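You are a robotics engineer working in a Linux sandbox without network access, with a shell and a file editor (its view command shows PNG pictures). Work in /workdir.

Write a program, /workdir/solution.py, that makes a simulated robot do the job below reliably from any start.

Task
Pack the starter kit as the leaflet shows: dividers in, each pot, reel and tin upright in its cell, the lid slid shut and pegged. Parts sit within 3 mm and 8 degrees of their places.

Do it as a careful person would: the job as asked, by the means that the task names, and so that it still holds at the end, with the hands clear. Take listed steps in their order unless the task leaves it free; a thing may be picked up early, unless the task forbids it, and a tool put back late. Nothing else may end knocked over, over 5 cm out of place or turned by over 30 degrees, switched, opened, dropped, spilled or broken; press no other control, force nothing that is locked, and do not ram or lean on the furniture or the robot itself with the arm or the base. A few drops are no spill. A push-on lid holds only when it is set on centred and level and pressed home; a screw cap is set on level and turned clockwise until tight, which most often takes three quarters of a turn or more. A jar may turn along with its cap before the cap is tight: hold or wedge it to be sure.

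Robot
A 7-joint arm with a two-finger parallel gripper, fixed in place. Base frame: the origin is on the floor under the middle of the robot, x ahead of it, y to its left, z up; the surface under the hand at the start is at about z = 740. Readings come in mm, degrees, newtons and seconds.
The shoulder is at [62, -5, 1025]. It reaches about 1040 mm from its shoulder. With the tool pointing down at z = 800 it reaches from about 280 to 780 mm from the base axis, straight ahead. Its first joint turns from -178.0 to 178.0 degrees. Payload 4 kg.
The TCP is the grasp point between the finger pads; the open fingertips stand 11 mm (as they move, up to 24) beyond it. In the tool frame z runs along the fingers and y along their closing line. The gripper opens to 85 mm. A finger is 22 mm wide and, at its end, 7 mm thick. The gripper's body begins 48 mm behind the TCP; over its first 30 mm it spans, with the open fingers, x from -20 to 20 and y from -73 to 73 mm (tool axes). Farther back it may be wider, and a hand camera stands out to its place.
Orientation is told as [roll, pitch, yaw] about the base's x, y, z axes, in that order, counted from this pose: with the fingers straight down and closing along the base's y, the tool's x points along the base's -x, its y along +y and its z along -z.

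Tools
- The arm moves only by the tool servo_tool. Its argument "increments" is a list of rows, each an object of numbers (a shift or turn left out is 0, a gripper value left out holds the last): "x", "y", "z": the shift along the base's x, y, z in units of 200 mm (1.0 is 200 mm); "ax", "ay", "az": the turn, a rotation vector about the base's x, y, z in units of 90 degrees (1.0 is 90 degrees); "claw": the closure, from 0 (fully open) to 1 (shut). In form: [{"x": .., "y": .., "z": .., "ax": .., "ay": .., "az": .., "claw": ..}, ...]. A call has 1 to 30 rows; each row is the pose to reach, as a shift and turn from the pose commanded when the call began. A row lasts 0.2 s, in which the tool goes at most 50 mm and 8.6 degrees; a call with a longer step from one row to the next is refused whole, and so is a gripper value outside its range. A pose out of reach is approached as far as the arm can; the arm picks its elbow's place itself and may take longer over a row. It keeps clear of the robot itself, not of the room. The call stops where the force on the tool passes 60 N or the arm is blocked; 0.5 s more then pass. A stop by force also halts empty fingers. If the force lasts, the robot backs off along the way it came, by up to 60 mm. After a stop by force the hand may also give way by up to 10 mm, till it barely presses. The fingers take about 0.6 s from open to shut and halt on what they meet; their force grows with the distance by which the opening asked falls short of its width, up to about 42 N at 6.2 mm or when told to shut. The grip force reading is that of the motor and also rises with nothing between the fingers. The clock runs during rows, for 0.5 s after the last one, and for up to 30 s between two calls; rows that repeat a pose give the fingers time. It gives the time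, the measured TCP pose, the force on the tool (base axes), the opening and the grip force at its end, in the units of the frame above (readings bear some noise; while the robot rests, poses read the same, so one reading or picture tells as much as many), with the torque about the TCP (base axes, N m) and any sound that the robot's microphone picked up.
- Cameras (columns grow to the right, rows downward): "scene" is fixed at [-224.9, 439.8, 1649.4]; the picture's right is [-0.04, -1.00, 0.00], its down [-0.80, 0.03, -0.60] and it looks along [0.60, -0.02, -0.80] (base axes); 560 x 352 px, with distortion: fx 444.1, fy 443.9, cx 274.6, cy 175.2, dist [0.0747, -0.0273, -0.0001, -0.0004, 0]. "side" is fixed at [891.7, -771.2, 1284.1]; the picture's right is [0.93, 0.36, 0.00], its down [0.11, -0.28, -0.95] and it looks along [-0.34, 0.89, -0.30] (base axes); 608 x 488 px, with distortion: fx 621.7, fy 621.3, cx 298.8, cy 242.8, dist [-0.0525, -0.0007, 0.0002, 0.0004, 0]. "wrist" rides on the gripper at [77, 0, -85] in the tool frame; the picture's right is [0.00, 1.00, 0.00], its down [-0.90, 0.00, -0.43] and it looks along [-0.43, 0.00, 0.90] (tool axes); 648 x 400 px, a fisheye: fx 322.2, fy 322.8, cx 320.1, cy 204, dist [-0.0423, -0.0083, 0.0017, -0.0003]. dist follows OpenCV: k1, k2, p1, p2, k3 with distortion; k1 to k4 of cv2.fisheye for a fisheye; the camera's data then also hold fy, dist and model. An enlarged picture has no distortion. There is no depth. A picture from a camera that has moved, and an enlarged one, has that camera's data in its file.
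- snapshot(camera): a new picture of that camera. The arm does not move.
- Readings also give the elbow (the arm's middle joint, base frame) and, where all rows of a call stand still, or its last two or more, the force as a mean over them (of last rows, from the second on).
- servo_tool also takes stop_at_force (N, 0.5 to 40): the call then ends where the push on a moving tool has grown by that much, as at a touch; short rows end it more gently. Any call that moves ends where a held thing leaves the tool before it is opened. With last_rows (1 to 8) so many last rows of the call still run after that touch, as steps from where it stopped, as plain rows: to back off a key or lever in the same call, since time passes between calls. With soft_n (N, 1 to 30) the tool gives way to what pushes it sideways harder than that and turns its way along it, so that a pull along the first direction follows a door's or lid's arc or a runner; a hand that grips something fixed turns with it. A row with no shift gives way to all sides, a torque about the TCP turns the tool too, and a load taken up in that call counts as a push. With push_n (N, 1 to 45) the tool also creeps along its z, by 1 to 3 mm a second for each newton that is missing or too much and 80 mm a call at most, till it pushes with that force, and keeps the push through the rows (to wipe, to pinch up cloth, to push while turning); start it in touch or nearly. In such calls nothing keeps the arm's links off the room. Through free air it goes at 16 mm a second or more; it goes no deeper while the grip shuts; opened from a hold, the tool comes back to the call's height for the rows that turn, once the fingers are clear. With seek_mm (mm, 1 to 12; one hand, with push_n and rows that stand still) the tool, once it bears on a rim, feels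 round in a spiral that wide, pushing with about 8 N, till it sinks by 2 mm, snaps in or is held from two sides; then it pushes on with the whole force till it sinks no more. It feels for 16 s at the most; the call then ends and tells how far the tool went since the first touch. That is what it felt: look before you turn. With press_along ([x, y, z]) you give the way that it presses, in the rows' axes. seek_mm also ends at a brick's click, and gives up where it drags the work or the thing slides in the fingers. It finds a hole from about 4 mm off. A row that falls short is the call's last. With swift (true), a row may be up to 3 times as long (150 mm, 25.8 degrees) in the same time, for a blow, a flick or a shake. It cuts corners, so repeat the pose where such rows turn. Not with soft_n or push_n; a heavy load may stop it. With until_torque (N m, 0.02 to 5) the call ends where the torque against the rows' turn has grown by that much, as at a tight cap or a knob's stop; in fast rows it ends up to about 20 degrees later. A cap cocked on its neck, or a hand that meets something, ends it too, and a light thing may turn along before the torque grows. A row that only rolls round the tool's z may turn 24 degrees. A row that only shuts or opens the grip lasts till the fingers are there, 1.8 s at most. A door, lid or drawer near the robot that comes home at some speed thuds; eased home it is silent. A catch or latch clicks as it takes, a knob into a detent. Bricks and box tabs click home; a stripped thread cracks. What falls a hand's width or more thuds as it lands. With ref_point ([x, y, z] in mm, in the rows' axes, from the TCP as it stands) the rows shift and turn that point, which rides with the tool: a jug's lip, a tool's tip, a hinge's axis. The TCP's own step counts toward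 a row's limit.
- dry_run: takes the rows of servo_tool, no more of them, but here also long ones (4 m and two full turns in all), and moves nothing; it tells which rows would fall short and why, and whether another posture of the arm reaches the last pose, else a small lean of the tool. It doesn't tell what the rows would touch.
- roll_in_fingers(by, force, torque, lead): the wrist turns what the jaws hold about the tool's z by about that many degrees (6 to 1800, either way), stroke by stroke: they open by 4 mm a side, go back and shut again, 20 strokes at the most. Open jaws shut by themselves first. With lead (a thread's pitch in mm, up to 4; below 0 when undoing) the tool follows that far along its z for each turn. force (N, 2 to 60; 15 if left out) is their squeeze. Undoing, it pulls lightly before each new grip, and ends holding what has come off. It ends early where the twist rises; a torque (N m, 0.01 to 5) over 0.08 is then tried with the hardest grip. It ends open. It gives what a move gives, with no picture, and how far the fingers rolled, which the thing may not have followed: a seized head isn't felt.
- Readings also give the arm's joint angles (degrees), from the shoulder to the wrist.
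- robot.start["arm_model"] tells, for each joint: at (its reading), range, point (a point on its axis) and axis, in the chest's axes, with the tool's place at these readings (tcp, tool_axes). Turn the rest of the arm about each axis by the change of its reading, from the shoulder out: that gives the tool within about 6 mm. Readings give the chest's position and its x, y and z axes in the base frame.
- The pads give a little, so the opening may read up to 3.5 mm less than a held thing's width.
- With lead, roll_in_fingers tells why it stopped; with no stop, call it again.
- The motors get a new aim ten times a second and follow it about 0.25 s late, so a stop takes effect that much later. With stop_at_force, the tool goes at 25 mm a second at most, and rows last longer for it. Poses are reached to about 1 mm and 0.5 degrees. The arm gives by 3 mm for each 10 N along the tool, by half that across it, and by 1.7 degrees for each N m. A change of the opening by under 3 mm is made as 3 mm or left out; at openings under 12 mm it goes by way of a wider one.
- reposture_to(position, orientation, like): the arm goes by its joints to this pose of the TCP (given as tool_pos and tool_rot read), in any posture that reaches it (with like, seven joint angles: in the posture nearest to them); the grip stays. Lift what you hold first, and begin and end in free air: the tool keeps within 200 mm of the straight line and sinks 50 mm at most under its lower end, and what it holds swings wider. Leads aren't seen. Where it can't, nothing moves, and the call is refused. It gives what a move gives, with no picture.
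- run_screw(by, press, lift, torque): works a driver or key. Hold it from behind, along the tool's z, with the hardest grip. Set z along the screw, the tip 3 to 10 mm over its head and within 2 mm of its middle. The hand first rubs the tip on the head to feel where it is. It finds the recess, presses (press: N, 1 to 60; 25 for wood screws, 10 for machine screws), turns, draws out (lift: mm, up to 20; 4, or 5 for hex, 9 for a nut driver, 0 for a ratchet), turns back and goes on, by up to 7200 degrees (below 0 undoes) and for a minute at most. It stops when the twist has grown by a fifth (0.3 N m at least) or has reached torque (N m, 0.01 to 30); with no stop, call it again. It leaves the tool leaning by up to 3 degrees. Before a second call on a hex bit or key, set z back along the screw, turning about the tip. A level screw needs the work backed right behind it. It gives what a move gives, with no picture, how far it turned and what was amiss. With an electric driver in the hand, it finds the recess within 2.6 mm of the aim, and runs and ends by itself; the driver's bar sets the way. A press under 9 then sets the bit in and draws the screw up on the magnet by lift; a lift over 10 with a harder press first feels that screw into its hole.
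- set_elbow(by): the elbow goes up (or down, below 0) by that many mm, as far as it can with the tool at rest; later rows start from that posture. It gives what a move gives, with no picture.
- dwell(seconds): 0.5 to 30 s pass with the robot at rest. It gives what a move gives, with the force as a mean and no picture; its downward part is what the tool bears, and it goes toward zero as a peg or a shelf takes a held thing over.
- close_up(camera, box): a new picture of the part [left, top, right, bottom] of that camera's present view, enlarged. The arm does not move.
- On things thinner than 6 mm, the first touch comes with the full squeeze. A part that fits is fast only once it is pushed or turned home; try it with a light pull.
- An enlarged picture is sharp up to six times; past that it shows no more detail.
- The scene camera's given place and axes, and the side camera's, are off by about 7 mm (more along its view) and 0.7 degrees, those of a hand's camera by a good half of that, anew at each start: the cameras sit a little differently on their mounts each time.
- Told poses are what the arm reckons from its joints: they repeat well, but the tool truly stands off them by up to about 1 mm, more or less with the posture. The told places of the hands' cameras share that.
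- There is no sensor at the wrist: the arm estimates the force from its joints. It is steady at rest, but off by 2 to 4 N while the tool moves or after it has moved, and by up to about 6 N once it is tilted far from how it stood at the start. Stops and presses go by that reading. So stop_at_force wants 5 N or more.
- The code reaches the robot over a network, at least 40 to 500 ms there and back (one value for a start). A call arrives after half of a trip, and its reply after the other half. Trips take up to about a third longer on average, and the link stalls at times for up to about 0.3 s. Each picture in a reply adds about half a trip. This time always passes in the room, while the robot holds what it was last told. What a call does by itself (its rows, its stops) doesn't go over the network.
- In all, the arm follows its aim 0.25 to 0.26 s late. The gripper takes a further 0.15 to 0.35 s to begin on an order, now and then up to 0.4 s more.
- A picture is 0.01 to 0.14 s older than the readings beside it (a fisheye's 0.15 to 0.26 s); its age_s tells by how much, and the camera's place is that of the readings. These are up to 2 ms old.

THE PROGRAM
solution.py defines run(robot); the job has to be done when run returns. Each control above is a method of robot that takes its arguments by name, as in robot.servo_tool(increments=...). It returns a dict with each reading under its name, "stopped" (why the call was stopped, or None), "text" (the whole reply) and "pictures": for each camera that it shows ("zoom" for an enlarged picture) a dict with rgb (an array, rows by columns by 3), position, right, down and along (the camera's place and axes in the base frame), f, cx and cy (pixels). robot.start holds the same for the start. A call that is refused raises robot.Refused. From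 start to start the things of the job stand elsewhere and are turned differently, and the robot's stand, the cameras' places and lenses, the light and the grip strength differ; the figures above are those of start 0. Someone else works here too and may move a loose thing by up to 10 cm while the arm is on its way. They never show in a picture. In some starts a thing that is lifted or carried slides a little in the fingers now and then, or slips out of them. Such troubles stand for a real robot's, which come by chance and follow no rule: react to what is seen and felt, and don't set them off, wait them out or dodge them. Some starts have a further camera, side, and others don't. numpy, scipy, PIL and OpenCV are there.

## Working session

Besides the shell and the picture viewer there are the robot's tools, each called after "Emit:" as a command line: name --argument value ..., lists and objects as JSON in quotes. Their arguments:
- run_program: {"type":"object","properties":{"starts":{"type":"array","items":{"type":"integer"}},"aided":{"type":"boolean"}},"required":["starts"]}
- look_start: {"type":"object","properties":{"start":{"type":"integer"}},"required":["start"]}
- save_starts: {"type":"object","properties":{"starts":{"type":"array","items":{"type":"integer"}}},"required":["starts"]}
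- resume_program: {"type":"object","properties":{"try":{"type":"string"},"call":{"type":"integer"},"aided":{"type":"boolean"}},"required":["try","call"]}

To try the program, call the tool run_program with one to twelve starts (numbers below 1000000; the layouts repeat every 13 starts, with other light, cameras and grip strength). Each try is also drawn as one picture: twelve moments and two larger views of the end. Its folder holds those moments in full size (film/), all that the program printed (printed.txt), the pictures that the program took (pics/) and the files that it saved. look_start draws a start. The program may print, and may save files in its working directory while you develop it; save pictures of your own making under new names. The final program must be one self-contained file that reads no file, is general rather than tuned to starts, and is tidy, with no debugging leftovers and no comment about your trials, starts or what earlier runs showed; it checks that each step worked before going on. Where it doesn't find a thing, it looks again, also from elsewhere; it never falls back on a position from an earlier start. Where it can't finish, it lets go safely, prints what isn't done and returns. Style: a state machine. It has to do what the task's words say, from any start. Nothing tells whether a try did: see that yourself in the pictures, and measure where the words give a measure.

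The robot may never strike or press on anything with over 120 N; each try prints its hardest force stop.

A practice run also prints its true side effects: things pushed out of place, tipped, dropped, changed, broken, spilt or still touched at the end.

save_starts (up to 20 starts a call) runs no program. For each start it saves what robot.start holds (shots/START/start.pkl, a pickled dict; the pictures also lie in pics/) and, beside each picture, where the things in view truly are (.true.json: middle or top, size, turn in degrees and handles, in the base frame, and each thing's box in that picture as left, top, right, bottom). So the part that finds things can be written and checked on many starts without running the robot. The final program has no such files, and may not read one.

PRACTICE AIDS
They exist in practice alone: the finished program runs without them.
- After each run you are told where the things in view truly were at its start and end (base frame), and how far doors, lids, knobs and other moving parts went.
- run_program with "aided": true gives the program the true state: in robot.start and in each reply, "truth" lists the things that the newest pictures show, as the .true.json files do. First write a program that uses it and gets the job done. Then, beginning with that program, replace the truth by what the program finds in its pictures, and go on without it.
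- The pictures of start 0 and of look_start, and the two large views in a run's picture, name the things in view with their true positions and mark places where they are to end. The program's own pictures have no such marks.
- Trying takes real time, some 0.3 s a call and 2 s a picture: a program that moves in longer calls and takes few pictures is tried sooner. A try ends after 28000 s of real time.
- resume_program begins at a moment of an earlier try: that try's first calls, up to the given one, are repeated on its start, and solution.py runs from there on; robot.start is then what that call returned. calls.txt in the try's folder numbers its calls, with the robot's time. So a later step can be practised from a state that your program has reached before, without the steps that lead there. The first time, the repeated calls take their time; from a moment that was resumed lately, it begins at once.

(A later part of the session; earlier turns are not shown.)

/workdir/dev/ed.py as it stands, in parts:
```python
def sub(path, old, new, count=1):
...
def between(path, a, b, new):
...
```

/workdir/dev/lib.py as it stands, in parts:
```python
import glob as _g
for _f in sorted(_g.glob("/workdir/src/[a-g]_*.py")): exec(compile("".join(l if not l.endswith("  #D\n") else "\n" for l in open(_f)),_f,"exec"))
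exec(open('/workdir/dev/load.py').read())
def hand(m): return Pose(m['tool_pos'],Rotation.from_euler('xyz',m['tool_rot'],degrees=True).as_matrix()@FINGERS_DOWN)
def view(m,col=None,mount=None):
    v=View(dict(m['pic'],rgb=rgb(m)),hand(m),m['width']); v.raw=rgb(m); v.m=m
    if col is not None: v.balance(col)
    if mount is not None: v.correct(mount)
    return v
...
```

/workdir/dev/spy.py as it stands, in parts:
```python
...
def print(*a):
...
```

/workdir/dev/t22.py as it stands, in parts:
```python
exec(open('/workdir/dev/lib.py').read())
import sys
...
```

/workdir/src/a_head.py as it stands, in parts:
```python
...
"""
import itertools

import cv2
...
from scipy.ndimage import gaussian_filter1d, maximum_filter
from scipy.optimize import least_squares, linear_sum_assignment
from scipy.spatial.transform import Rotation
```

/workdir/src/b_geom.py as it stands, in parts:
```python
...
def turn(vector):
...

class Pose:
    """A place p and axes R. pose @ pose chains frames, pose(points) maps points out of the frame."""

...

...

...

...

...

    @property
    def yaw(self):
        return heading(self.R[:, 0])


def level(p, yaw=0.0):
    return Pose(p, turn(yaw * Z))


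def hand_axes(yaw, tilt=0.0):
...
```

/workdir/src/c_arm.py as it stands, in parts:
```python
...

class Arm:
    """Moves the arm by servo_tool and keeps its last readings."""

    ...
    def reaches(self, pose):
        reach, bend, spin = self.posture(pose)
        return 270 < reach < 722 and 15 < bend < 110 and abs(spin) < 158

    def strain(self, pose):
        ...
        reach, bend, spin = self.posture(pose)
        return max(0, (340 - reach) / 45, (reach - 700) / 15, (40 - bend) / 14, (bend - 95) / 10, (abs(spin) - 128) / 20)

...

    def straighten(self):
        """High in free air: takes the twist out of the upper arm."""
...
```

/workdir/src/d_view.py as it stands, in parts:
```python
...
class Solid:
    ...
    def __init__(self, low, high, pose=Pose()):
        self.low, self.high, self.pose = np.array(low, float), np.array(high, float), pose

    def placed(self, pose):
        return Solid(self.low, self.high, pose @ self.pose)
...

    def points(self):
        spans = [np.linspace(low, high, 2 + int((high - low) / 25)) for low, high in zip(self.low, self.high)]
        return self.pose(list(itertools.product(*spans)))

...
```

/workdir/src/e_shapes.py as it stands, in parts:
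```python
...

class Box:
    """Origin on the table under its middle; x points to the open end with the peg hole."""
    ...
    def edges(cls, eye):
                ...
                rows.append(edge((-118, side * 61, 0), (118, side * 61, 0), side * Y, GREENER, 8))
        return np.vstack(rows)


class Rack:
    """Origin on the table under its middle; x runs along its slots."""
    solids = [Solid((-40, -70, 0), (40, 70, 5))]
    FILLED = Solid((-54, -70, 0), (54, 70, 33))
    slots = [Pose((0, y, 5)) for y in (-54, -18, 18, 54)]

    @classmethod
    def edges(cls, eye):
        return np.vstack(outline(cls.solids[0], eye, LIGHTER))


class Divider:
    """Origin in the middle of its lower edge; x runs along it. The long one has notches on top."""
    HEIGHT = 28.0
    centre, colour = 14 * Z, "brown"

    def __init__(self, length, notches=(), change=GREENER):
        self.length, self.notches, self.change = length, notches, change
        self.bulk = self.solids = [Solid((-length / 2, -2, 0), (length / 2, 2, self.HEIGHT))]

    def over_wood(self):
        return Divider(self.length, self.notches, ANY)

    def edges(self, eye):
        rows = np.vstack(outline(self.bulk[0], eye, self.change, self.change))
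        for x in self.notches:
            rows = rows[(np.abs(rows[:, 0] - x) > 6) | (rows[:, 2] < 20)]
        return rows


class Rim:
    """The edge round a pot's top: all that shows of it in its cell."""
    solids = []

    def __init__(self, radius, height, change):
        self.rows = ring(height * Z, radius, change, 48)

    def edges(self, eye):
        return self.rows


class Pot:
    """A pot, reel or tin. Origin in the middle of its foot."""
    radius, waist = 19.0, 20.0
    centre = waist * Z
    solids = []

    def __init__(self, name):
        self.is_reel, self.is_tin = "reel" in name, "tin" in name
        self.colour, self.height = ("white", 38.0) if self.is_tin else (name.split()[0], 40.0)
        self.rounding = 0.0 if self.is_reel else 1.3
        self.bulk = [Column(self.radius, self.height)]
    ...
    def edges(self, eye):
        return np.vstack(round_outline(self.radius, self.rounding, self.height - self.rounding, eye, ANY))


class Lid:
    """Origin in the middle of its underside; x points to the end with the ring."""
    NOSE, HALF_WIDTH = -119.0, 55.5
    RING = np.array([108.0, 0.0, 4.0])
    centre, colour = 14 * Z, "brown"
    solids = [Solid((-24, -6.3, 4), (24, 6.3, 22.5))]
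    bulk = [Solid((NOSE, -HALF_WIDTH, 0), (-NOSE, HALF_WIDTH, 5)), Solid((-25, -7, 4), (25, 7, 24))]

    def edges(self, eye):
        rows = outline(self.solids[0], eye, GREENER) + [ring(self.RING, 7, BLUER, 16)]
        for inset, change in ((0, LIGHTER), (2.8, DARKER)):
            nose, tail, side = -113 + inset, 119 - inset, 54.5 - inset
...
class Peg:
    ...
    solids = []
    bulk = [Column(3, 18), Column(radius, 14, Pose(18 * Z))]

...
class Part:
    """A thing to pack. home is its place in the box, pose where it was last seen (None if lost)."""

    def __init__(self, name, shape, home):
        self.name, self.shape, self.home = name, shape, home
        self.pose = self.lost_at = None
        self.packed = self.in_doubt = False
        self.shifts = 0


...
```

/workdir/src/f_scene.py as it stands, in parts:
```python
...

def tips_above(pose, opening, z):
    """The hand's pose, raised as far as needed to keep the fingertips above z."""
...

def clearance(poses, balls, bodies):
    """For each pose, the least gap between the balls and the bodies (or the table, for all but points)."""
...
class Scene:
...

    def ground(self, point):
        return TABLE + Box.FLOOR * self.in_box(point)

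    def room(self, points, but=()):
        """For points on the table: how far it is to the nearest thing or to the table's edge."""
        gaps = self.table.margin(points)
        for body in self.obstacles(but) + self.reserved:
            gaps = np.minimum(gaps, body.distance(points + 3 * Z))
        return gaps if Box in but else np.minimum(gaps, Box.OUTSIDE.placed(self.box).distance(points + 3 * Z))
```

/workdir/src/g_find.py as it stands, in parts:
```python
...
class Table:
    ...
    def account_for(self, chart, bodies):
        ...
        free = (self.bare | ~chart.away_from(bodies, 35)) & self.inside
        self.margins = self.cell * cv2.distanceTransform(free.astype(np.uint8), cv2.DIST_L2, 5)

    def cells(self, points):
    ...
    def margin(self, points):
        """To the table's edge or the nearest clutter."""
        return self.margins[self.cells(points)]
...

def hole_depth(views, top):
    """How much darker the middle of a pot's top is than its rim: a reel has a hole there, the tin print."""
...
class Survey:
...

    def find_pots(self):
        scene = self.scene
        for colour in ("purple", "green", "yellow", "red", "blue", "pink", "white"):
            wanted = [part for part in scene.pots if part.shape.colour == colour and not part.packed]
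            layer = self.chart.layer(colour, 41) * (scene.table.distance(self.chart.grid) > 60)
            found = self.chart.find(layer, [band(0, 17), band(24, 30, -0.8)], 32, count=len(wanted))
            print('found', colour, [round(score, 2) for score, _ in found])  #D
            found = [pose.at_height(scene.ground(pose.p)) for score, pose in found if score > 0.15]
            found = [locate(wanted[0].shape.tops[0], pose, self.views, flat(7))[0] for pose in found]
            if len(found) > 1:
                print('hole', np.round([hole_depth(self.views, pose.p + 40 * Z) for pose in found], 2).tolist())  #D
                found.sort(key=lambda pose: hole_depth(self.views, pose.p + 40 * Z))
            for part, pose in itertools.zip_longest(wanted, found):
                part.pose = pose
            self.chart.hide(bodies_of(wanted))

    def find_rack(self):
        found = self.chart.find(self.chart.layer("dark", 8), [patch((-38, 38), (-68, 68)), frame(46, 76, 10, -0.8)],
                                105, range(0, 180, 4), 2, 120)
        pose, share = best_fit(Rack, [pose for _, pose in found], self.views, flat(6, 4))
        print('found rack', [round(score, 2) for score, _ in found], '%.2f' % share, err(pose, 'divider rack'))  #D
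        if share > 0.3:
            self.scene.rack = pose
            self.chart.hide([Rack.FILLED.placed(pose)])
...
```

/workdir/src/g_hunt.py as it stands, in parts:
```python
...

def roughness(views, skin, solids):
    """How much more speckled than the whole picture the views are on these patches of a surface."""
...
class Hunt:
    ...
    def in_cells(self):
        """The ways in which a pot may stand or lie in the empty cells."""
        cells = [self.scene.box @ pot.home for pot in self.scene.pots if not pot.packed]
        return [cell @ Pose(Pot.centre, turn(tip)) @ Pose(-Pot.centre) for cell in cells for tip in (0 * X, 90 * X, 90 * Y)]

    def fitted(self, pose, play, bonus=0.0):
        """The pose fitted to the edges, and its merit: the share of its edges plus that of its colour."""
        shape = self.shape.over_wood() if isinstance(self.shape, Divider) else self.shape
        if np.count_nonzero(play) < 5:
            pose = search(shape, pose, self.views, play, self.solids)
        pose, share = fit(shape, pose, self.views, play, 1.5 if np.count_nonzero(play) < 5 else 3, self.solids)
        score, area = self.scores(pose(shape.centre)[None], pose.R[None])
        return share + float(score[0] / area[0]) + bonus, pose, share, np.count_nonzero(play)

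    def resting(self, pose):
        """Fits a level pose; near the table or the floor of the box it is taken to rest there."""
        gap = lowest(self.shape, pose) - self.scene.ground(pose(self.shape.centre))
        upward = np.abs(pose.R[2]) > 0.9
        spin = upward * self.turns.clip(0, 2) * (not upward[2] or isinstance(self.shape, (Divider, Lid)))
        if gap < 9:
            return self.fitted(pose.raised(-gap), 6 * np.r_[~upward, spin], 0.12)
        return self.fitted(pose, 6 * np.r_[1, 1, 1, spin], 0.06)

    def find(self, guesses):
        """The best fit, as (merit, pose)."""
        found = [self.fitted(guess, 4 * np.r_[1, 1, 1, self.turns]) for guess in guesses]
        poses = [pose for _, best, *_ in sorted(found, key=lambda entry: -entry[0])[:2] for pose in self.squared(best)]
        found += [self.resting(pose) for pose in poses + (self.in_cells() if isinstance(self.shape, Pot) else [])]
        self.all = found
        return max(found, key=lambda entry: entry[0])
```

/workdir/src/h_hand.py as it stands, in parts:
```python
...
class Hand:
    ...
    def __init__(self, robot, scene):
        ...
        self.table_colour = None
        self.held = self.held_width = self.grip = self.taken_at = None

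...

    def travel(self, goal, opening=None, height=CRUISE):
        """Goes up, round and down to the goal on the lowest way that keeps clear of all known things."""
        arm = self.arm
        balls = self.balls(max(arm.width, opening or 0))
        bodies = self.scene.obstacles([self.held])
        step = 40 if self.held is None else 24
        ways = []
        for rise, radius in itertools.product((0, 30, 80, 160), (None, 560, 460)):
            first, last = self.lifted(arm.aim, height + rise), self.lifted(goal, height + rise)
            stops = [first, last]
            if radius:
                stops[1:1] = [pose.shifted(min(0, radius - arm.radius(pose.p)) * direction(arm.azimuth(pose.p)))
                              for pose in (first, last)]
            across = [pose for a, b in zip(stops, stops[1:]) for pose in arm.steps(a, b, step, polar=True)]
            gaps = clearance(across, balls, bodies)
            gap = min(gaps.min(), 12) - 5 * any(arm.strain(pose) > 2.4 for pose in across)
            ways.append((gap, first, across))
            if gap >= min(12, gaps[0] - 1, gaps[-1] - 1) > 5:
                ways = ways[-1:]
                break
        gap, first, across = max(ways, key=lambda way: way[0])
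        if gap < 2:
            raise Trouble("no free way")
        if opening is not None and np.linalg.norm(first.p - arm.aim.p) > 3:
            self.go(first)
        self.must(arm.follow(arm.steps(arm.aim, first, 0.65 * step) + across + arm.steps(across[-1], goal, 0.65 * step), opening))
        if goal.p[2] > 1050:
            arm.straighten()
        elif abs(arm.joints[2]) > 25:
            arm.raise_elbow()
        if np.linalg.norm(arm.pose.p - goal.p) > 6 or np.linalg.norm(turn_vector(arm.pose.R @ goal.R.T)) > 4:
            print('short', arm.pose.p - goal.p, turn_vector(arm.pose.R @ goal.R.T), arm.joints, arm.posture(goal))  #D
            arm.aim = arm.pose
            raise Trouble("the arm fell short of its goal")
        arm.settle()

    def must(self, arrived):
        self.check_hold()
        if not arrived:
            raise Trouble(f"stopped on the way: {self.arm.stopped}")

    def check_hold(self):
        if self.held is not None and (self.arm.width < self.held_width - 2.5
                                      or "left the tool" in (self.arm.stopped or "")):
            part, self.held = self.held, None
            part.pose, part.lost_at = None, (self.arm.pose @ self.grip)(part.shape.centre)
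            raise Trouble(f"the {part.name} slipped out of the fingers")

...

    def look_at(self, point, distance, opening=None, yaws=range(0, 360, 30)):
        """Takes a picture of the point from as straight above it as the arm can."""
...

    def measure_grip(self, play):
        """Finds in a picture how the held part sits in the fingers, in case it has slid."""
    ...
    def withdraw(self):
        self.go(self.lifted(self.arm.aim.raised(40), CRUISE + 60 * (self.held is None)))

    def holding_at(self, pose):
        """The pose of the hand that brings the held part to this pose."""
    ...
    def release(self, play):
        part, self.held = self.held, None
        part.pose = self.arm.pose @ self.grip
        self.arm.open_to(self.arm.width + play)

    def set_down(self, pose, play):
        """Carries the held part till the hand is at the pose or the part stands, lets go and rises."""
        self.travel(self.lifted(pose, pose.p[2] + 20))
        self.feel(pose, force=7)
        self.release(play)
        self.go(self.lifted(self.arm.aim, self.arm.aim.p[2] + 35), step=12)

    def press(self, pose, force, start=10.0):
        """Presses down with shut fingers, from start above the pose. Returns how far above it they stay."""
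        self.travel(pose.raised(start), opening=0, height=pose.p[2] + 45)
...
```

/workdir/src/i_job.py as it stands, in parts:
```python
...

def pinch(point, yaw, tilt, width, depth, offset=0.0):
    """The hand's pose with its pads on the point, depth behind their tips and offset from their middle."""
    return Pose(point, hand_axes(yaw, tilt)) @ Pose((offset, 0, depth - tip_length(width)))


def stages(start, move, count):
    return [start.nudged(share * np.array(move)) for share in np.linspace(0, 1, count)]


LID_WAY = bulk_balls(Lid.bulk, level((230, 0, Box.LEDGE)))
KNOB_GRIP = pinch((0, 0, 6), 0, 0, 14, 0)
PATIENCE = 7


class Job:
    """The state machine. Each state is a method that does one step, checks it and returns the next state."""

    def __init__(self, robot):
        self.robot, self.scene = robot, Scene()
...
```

View /workdir/v/m.png

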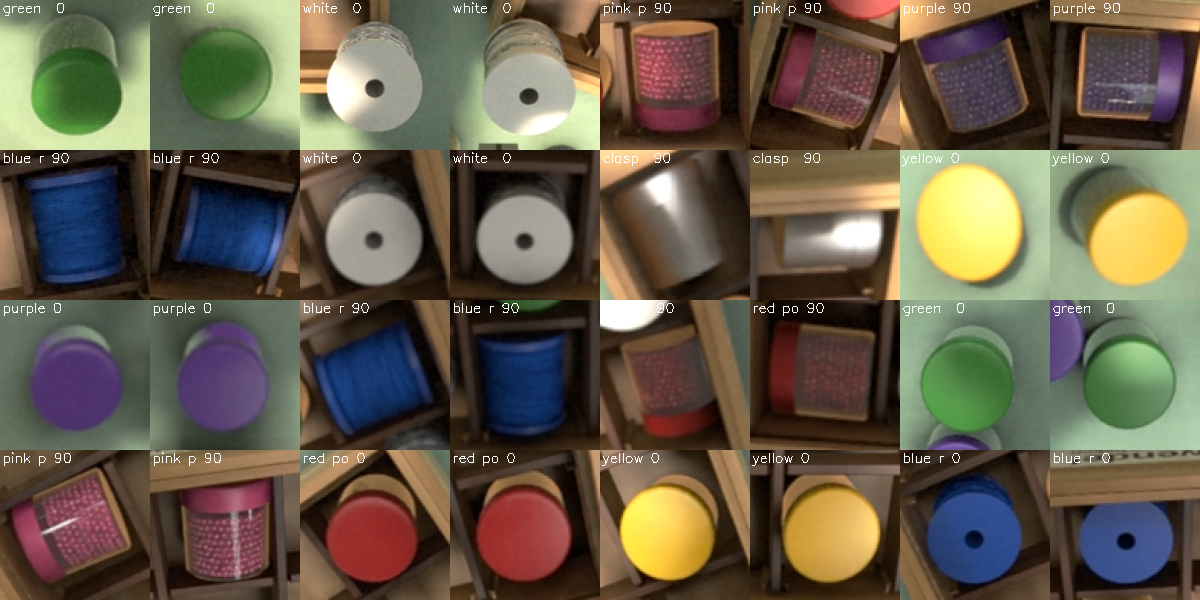

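```bash
cd /workdir && cp -r src src_022 && cat > /tmp/e1.py <<'E'
exec(open('/workdir/dev/ed.py').read())
sub('a_head.py','import itertools\n','import collections\nimport itertools\n')
sub('a_head.py','from scipy.optimize import least_squares, linear_sum_assignment\n','')
sub('dev/lib.py','import glob as _g\n','import glob as _g\nfrom scipy.optimize import least_squares\n')
sub('b_geom.py','FINGERS_DOWN\n\n\n\ndef spins','FINGERS_DOWN\n\n\ndef spins')
sub('b_geom.py','''class Pose:''','''def is_level(axes):
    """Does one of the axes stand upright, or the third lie flat with the second?"""
    return np.abs(axes[2]).max() > 0.998 or abs(axes[2, 2]) < 0.02


class Pose:''') if False else None
sub('c_arm.py','''class Arm:''','''def pinch(point, yaw, tilt, width, depth, offset=0.0):
    """The hand's pose with its pads on the point, depth behind their tips and offset from their middle."""
    return Pose(point, hand_axes(yaw, tilt)) @ Pose((offset, 0, depth - tip_length(width)))


def tips_above(pose, opening, z):
    """The hand's pose, raised as far as needed to keep the fingertips above z."""
    corners = [(x, y * (opening / 2 + 7.5), tip_length(opening)) for x in (-11, 11) for y in (-1, 1)]
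    return pose.raised(max(0.0, z - pose(corners)[:, 2].min()))


def slant(pose):
    """The cost of holding the hand like this: it is best with its fingers down and their closing line level."""
    lean = angle_between(pose.R[:, 2], -Z)
    return np.inf if lean > 73 else lean / 20 + abs(angle_between(pose.R[:, 1], Z) - 90) / 8


class Arm:''')
between('f_scene.py','def tips_above','def clearance','')
sub('c_arm.py','15 < bend < 110','18 < bend < 110')
sub('c_arm.py','(40 - bend) / 14, (bend - 95) / 10, (abs(spin) - 128) / 20)','(45 - bend) / 13, (bend - 95) / 10,\n                   (abs(spin) - 128) / 20)')
between('c_arm.py','    def straighten',None,'''    def twisted(self):
        """Has the elbow swung out, or the wrist bent the other way?"""
        return abs(self.joints[2]) > 25 or self.joints[5] < 0

    def straighten(self):
        """High in free air: brings the joints back to their plain posture."""
        angles = Rotation.from_matrix(self.aim.R @ FINGERS_DOWN).as_euler("xyz", degrees=True)
        plain = [self.azimuth(self.aim.p), 10, 0, 90, 0, 60, 0]
        try:
            self.read(self.robot.reposture_to(position=self.aim.p.tolist(), orientation=angles.tolist(), like=plain))
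            self.aim = self.pose
            print('repostured', self.joints)  #D
        except self.robot.Refused:
            print('reposture refused', self.joints, traceback.format_exc()[-300:])  #D
            self.raise_elbow()
''')

# ---- shapes
sub('d_view.py','''    def points(self):
        spans = [np.linspace(low, high, 2 + int((high - low) / 25))''','''    def points(self, spacing=25.0):
        spans = [np.linspace(low, high, 2 + int((high - low) / spacing))''')
sub('d_view.py','''    def points(self):
        return self.pose([self.radius * direction(angle) + z * Z
                          for angle in range(0, 360, 45) for z in (0, self.height)])''','''    def points(self, spacing=25.0):
        angles = np.linspace(0, 360, max(8, int(7 * self.radius / spacing)), endpoint=False)
        return self.pose([self.radius * direction(angle) + z * Z for angle in angles for z in (0, self.height)])''')
sub('e_shapes.py','''class Box:''','''# A way to hold a part: the hand's pose in the part's frame, the width that it grips, its opening before,
# how much higher it may stay, and how the part moves as the fingers shut.
Grip = collections.namedtuple("Grip", "cost pose width opening rise gives", defaults=(1.5, Pose()))

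# A way to put a part down: its pose over a spot of the table, and that of the hand which takes it up next.
Rest = collections.namedtuple("Rest", "cost pose then", defaults=(None,))


class Box:''')
between('e_shapes.py','class Divider:','class Rim:','''class Divider:
    """Origin in the middle of its lower edge; x runs along it. The long one has notches on top, a short one below."""
    HEIGHT = 28.0
    centre, colour, distance = 14 * Z, "brown", 220

    def __init__(self, length, notches=(), change=GREENER):
        self.length, self.notches, self.change = length, notches, change
        self.bulk = self.solids = [Solid((-length / 2, -2, 0), (length / 2, 2, self.HEIGHT))]

    def over_wood(self):
        return Divider(self.length, self.notches, ANY)

    def edges(self, eye):
        rows = np.vstack(outline(self.bulk[0], eye, self.change, self.change))
        for x in self.notches:
            rows = rows[(np.abs(rows[:, 0] - x) > 6) | (rows[:, 2] < 20)]
        return rows

    def grips(self):
        """By its faces, from above or below; if it leans the fingers may right it. Or flat, by its edges."""
        places = [x for x in (0, 17, -17, 35, -35, 60, -60, 88, -88) if abs(x) < self.length / 2 - 14]
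        for x, yaw, tilt in itertools.product(places, (0, 180), (0, 30, -30)):
            cost = abs(x) / 20 + abs(tilt) / 15
            faces = pinch((x, 0, 9.5 + abs(tilt) / 6), yaw, tilt, 4, 0)
            for (more, side), lean in itertools.product(((0, Pose()), (17, Pose(2 * self.centre, turn(180 * X)))), (0, 20, -20)):
                yield Grip(cost + more + abs(lean) / 5, side @ faces, 4, 16 + 0.7 * abs(lean), 6,
                           side @ Pose(R=turn(lean * X)) @ side.inv())
            for side, opening in itertools.product((90, -90), (42, 34)):
                edges = Pose(self.centre, turn(side * X)) @ pinch((x, 0, -2), yaw, tilt, self.HEIGHT, 0)
                yield Grip(cost + 24 - opening / 8, edges, self.HEIGHT, opening, 3.5 + abs(tilt) / 5)

    def rests(self):
        """Upright. Or flat on top of a pot, where the fingers can get round it. Or aslant, to topple over."""
        yield Rest(0, Pose())
        for side in (1, -1):
            lying = Pose(42 * Z, turn(side * 90 * X)) @ Pose(-self.centre)
            for x, yaw in itertools.product((35, -35), (0, 180)):
                yield Rest(2, lying, lying @ Pose(R=turn(-side * 20 * X)) @ pinch((x, 0, 9.5), yaw, 0, 4, 0))
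            yield Rest(8, Pose(14 * Z, turn(side * 150 * X)) @ Pose(-self.centre))


class Round:
    """What pots and the peg share: they are gripped across their axis and turned in quarter turns."""
    TILTS = ((0, -40, 4.4), (0, 50, -3.7), (0, 0, 0), (3, -125, 2.5), (3.5, 130, -2.5), (6, 90, 0), (6, -90, 0), (10, 180, 0))
    solids, distance = [], 170

    def grips(self):
        width = 2 * self.radius
        for spin, (cost, tilt, offset), z, play in itertools.product(spins(15), self.TILTS, self.waists, (16, 6)):
            pose = spin @ pinch(z * Z, 0, tilt, width, 3, offset)
            yield Grip(cost + abs(z - self.waists[0]) / 8 + (16 - play) / 3, pose, width, width + play, self.radius / 4)

    def rests(self):
        for spin in spins(15):
            lying = Pose(self.radius * Z, turn(90 * Y)) @ spin @ Pose(-self.centre)
            yield Rest(4, lying, pinch(self.radius * Z, 0, 50, 2 * self.radius, 3))
        yield Rest(10, Pose(self.height * Z, turn(180 * X)))


''')
between('e_shapes.py','class Pot:','    def __init__(self, name):','''class Pot(Round):
    """A pot, reel or tin. Origin in the middle of its foot."""
    radius, waists, centre = 19.0, (20.0, 7.0, 32.0), 20 * Z

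''')
sub('e_shapes.py','''self.height - self.rounding, eye, ANY))
''','''self.height - self.rounding, eye, ANY))

    def grips(self):
        """Lying in a cell, it offers only its ends or its upper third."""
        yield from super().grips()
        for spin, tilt in itertools.product(spins(15), (90, -90)):
            yield Grip(9, spin @ pinch(self.centre, 0, tilt, 33, -9.5), 33, 35)
            ends = spin @ pinch(self.height / 2 * Z, 0, 90, self.height, 0) @ level((0, 0, 0), tilt)
            yield Grip(6, ends, self.height, self.height + 7, 12)

    def rests(self):
        yield Rest(0, Pose())
        yield from super().rests()
''')
sub('e_shapes.py','''    centre, colour = 14 * Z, "brown"
    solids = [Solid((-24''','''    KNOB = pinch((0, 0, 6), 0, 0, 14, 0)
    centre, colour, distance = 14 * Z, "brown", 260
    solids = [Solid((-24''')
between('e_shapes.py','''        return np.vstack(rows)


class Peg:''','    bulk = [Column(3, 18)','''        return np.vstack(rows)

    def grips(self):
        """By its knob, across it or end to end; the fingers may turn it a little as they shut."""
        for x, yaw, tilt, skew in itertools.product((0, 12, -12), range(0, 360, 90), range(0, 60, 5), (0, 8, -8)):
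            width = 50 if yaw % 180 else 14
            if width == 14 or not x:
                pose = tips_above(pinch((x, 0, 12), yaw, tilt, width, 6), width, 5.5)
                yield Grip(tilt / 20 + abs(x) / 6 + abs(skew) / 3 + width / 25, pose, width, width + 24,
                           gives=level((0, 0, 0), skew))

    def rests(self):
        return [Rest(0, Pose(), end @ self.KNOB) for end in ENDS]


class Peg(Round):
    """Origin on the tip of its shaft; z runs to its head."""
    radius, waists, height = 8.0, (22.5,), 32.0
    centre, colour = 25 * Z, "brass"
''')
sub('e_shapes.py','''    """A thing to pack. home is its place in the box, pose where it was last seen (None if lost)."""
''','''    """A thing to pack. home is its place in the box, pose where it was last seen (None if lost).

    A part is in doubt if it may have fallen over; lost_at is where to look for it first.
    """
''')
sub('e_shapes.py','''        self.shifts = 0
''','''
    @property
    def centre(self):
        return self.pose(self.shape.centre)

    def doubt(self):
        self.in_doubt = True
        self.lost_at = self.lost_at if self.pose is None else self.centre
''')

# ---- scene
sub('f_scene.py','''def clearance(''','''def footprint(bulk, pose=Pose()):
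    """Points on the table's level under the bodies."""
    points = pose(np.vstack([body.points(9) for body in bulk])) * [1, 1, 0]
    return np.unique(np.round(points / 2), axis=0) * 2


def clearance(''')
between('f_scene.py','    def ground(',None,'''    def ground(self, point):
        """The height of what a thing would rest on there."""
        return TABLE + self.in_box(point) * (Box.LEDGE + 4 if self.lid.packed else Box.FLOOR)

    def loose_pots(self):
        return [pot for pot in self.pots if pot.pose is not None and not self.in_box(pot.centre)]

    def gap(self, points, but=()):
        """For points on the table: how far it is to the nearest thing."""
        bodies = self.obstacles(but) + self.reserved + ([] if Box in but else [Box.OUTSIDE.placed(self.box)])
        return np.min([body.distance(points + 3 * Z) for body in bodies], 0)

    def room(self, points, but=()):
        """For points on the table: how far it is to the nearest thing, to clutter or to the table's edge."""
        return np.minimum(self.gap(points, but), self.table.margin(points))
''')

# ---- finding
sub('g_find.py','''        self.margins = self.cell * cv2.distanceTransform(free.astype(np.uint8), cv2.DIST_L2, 5)
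''','''        within, beyond = (cv2.distanceTransform(side.astype(np.uint8), cv2.DIST_L2, 5) for side in (free, ~free))
        self.margins = self.cell * (within - beyond)
''')
sub('g_find.py','''"""To the table's edge or the nearest clutter."""''','''"""To the table's edge or the nearest clutter; below 0 beyond them."""''')
between('g_find.py','    def find_pots(','    def find_rack','''    def find_pots(self):
        scene, views = self.scene, self.views
        for colour in ("purple", "green", "yellow", "red", "blue", "pink", "white"):
            wanted = [part for part in scene.pots if part.shape.colour == colour and not part.packed]
            if not wanted:
                continue
            layer = self.chart.layer(colour, 41) * (scene.table.distance(self.chart.grid) > 60)
            shape, found = wanted[-1].shape, []
            for score, pose in self.chart.find(layer, [band(0, 17), band(24, 30, -0.8)], 32, count=len(wanted) + 2):
                if score > 0.15:
                    pose, _ = locate(shape.tops[0], pose.at_height(scene.ground(pose.p)), views, flat(7))
                    found.append((score + 2 * fit(shape, pose, views, flat(0), solids=scene.walls())[1], pose))
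            print('found', colour, [round(score, 2) for score, _ in found])  #D
            found = [pose for _, pose in sorted(found, key=lambda entry: -entry[0])[:len(wanted)]]
            if len(wanted) > 1:
                depths = [hole_depth(views, pose.p + 40 * Z) for pose in found] + [REEL_HOLE] * (2 - len(found))
                print('hole', np.round(depths, 2).tolist())  #D
                wanted.sort(key=lambda part: part.shape.is_reel == (depths[0] < depths[1]))
            for part, pose in zip(wanted, found):
                part.pose = pose
            self.chart.hide(bodies_of(wanted))

''')
sub('g_find.py','''def hole_depth(''','''REEL_HOLE = 0.4


def hole_depth(''')

# ---- hunt
sub('g_hunt.py','''def roughness(''','''def level_play(shape, pose, shift, twist):
    """The play of a part that stays on its level support; None if it is aslant."""
    upward = np.abs(pose.R[2]) > 0.998
    if upward.any():
        return np.r_[shift * ~upward, twist * upward * (not upward[2] or not isinstance(shape, Round))]


def roughness(''')
between('g_hunt.py','    def fitted(',None,'''    def fitted(self, pose, play, bonus=0.0):
        """The pose fitted to the edges, after its merit: the share of its edges plus that of its colour."""
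        shape = self.shape.over_wood() if isinstance(self.shape, Divider) else self.shape
        if np.count_nonzero(play) < 5:
            pose = search(shape, pose, self.views, play, self.solids)
        pose, share = fit(shape, pose, self.views, play, 1.5 if np.count_nonzero(play) < 5 else 3, self.solids)
        score, area = self.scores(pose(shape.centre)[None], pose.R[None])
        return share + float(score[0] / area[0]) + bonus, pose

    def resting(self, pose):
        """Fits a level pose; near the table or the floor of the box it is taken to rest there."""
        gap = lowest(self.shape, pose) - self.scene.ground(pose(self.shape.centre))
        play = level_play(self.shape, pose, 6, 6 * self.turns.clip(0, 2))
        if gap < 9:
            return self.fitted(pose.raised(-gap), play, 0.12)
        return self.fitted(pose, np.r_[6, 6, 6, play[3:]], 0.06)

    def likeness(self, pose):
        """How well the marks that tell the part's sides apart agree with this pose."""
        shape = self.shape
        if isinstance(shape, Lid):
            return amount(self.views, "brass", pose(Lid.RING + 5.5 * RIM_POINTS))
        if isinstance(shape, Divider):
            heights = np.array([19, 22, 25]) if shape.notches else np.array([3, 6, 9])
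            marks = np.array([(x + beside, side, z, 0, side, np.sign(z - 14) / 2) for x in shape.notches or [0]
                              for beside in np.arange(-3, 3.1, 0.5) for z in heights for side in (-2, 2)])
        elif shape.is_tin:
            marks = np.array([[*radius * out + shape.height * Z, *Z] for out in RIM_POINTS for radius in (3, 6, 9, 12)])
        else:
            marks = np.array([[*radius * out + z * Z, *normal] for out in RIM_POINTS for radius, z, normal in
                              ((19, 33, out), (19, 35, out), (6, 40, Z), (12, 40, Z))])
        speckle = roughness(self.views, np.c_[pose(marks[:, :3]), marks[:, 3:] @ pose.R.T], self.solids)
        return speckle if isinstance(shape, Divider) or shape.is_tin else -speckle

    def oriented(self, pose):
        """Of the two poses with this outline, the one that the part is in."""
        shape = self.shape
        if isinstance(shape, Peg):
            return pose
        twin = pose @ (ENDS[1] if isinstance(shape, Lid) else Pose(shape.bulk[0].height * Z, turn(180 * X)))
        if isinstance(shape, Pot) and shape.is_reel:
            return max(pose, twin, key=lambda pose: pose.R[2, 2])
        print('likeness %.2f %.2f' % (self.likeness(pose), self.likeness(twin)))  #D
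        return max(pose, twin, key=self.likeness)

    def find(self, middle, span=400.0, step=4.0):
        """The best fit round the middle, as (merit, pose)."""
        found = [self.fitted(guess, 4 * np.r_[1, 1, 1, self.turns]) for guess in self.guesses(middle, span, step)]
        poses = [pose for _, best in sorted(found, key=lambda entry: -entry[0])[:2] for pose in self.squared(best)]
        found += [self.resting(pose) for pose in poses + (self.in_cells() if isinstance(self.shape, Pot) else [])]
        merit, pose = max(found, key=lambda entry: entry[0], default=(0.0, None))
        return merit, pose and self.oriented(pose)
''')
sub('d_view.py','''np.array(high, float), pose
''','''np.array(high, float), pose
        self.height = self.high[2] - self.low[2]
''')
sub('g_hunt.py','''        cells = [self.scene.box @ pot.home for pot in self.scene.pots if not pot.packed]
        return [cell @ Pose(Pot.centre, turn(tip)) @ Pose(-Pot.centre) for cell in cells for tip in (0 * X, 90 * X, 90 * Y)]''','''        cells = [self.scene.box @ pot.home for pot in self.scene.pots if not pot.packed]
        return [cell @ level(Pot.centre, yaw) @ Pose(R=turn(tip * Y)) @ Pose(-Pot.centre)
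                for cell in cells for yaw, tip in ((0, 0), (0, 90), (90, 90))]''')

# ---- hand
sub('h_hand.py','self.held = self.held_width = self.grip = self.taken_at = None','self.held = self.held_width = self.grip = None')
sub('h_hand.py','''    def travel(self, goal, opening=None, height=CRUISE):
        """Goes up, round and down to the goal on the lowest way that keeps clear of all known things."""
        arm = self.arm
        balls = self.balls(max(arm.width, opening or 0))
''','''    def way_to(self, goal, opening, height, step):
        """The lowest way across that keeps clear of all known things, as poses from over the hand to over the goal."""
        arm = self.arm
        balls = self.balls(max(arm.width, opening or 0))
''')
between('h_hand.py','        step = 40 if self.held is None else 24\n','    def must(','''        ways = []
        for rise, radius in itertools.product((0, 30, 80, 160), (None, 560, 460)):
            stops = [self.lifted(pose, height + rise) for pose in (arm.aim, goal)]
            if radius:
                stops[1:1] = [pose.shifted(min(0, radius - arm.radius(pose.p)) * direction(arm.azimuth(pose.p)))
                              for pose in stops]
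            across = stops[:1] + [pose for a, b in zip(stops, stops[1:]) for pose in arm.steps(a, b, step, polar=True)]
            gaps = clearance(across[1:], balls, bodies)
            gap = min(gaps.min(), 12) - 5 * any(arm.strain(pose) > 2.4 for pose in across[1:])
            if gap >= min(12, gaps[0] - 1, gaps[-1] - 1) > 5:
                return across
            ways.append((gap, across))
        gap, across = max(ways, key=lambda way: way[0])
        if gap < 2:
            raise Trouble("no free way")
        return across

    def travel(self, goal, opening=None, height=CRUISE, again=True):
        """Goes up, round and down to the goal. If the arm falls short, it straightens out and tries once more."""
        arm = self.arm
        step = 40 if self.held is None else 24
        first, *across = self.way_to(goal, opening, height, step)
        if opening is not None and np.linalg.norm(first.p - arm.aim.p) > 3:
            self.go(first)
        up, down = arm.steps(arm.aim, first, 0.65 * step), arm.steps(across[-1], goal, 0.65 * step)
        self.must(arm.follow(up + across + down, opening))
        if arm.twisted():
            arm.straighten() if goal.p[2] > 1050 else arm.raise_elbow()
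        if np.linalg.norm(arm.pose.p - goal.p) > 6 or np.linalg.norm(turn_vector(arm.pose.R @ goal.R.T)) > 4:
            print('short', arm.pose.p - goal.p, turn_vector(arm.pose.R @ goal.R.T), arm.joints, arm.posture(goal))  #D
            arm.aim = arm.pose
            if not again:
                raise Trouble("the arm fell short of its goal")
            self.withdraw()
            if arm.twisted():
                self.travel(self.high_over(arm.azimuth(arm.pose.p)), again=False)
            self.travel(goal, opening, height, again=False)
        arm.settle()

    def high_over(self, azimuth, tilt=22.0):
        return Pose(self.arm.around(465, azimuth, 1100), hand_axes(azimuth - 180, tilt))

''')
sub('h_hand.py','''            part.pose, part.lost_at = None, (self.arm.pose @ self.grip)(part.shape.centre)
''','''            part.pose = self.arm.pose @ self.grip
            part.doubt()
            part.pose = None
''')
between('h_hand.py','    def look_at(','    def measure_grip','''    def look_at(self, point, distance, opening=None, yaws=range(0, 360, 30), tilt=10, window=NEAR):
        """Takes a picture of the point, with the hand as near to this tilt as the arm can."""
        sight = CAMERA(distance * unit(np.array([0, -0.17, 1])))
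        options = [(abs(lean - tilt) / 5, [Pose(point - hand_axes(yaw, lean) @ sight, hand_axes(yaw, lean))])
                   for yaw in yaws for lean in range(-20, 70, 10)]
        (pose,), = self.choose("look", options, opening or self.arm.width, want=25, least=12)
        self.travel(pose, opening)
        return self.picture(window)

    def take(self, part, grasp, width):
        """From near the grasp: goes to it and grips the part."""
        if self.feel(grasp, force=10, step=8):
            print(' met', (grasp.inv() @ self.arm.pose).p, self.arm.force)  #D
            if np.linalg.norm(self.arm.pose.p - grasp.p) > 4:
                raise Trouble(f"met something on the way to the {part.name}")
            self.go(self.arm.aim.raised(1))
        opening = self.arm.width
        self.arm.open_to(0)
        print('take', part.name, self.arm.width, (grasp.inv() @ self.arm.pose).p)  #D
        if not 0.87 * width - 2 < self.arm.width < width + 2:
            self.arm.open_to(opening)
            raise Trouble(f"the fingers did not close on the {part.name}")
        grip = self.arm.pose.inv() @ part.pose
        self.held, self.held_width = part, self.arm.width
        self.grip = grip.shifted(-grip(part.shape.centre)[1] * Y)

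''')
sub('h_hand.py','''        self.go(self.lifted(self.arm.aim.raised(40), CRUISE + 60 * (self.held is None)))
''','''        self.go(self.lifted(self.arm.aim.raised(40), CRUISE + 60 * (self.held is None)))
        self.arm.settle()
''')
sub('h_hand.py','''        self.feel(pose, force=7)
        self.release(play)
''','''        self.feel(pose, force=7)
        if self.arm.pose.p[2] > pose.p[2] + 15:
            self.scene.reserved += [body.placed(pose @ self.grip) for body in self.held.shape.bulk]
            raise Trouble(f"met something where the {self.held.name} was to go")
        self.release(play)
''')
E
python /tmp/e1.py
```

```text
(no output)
```

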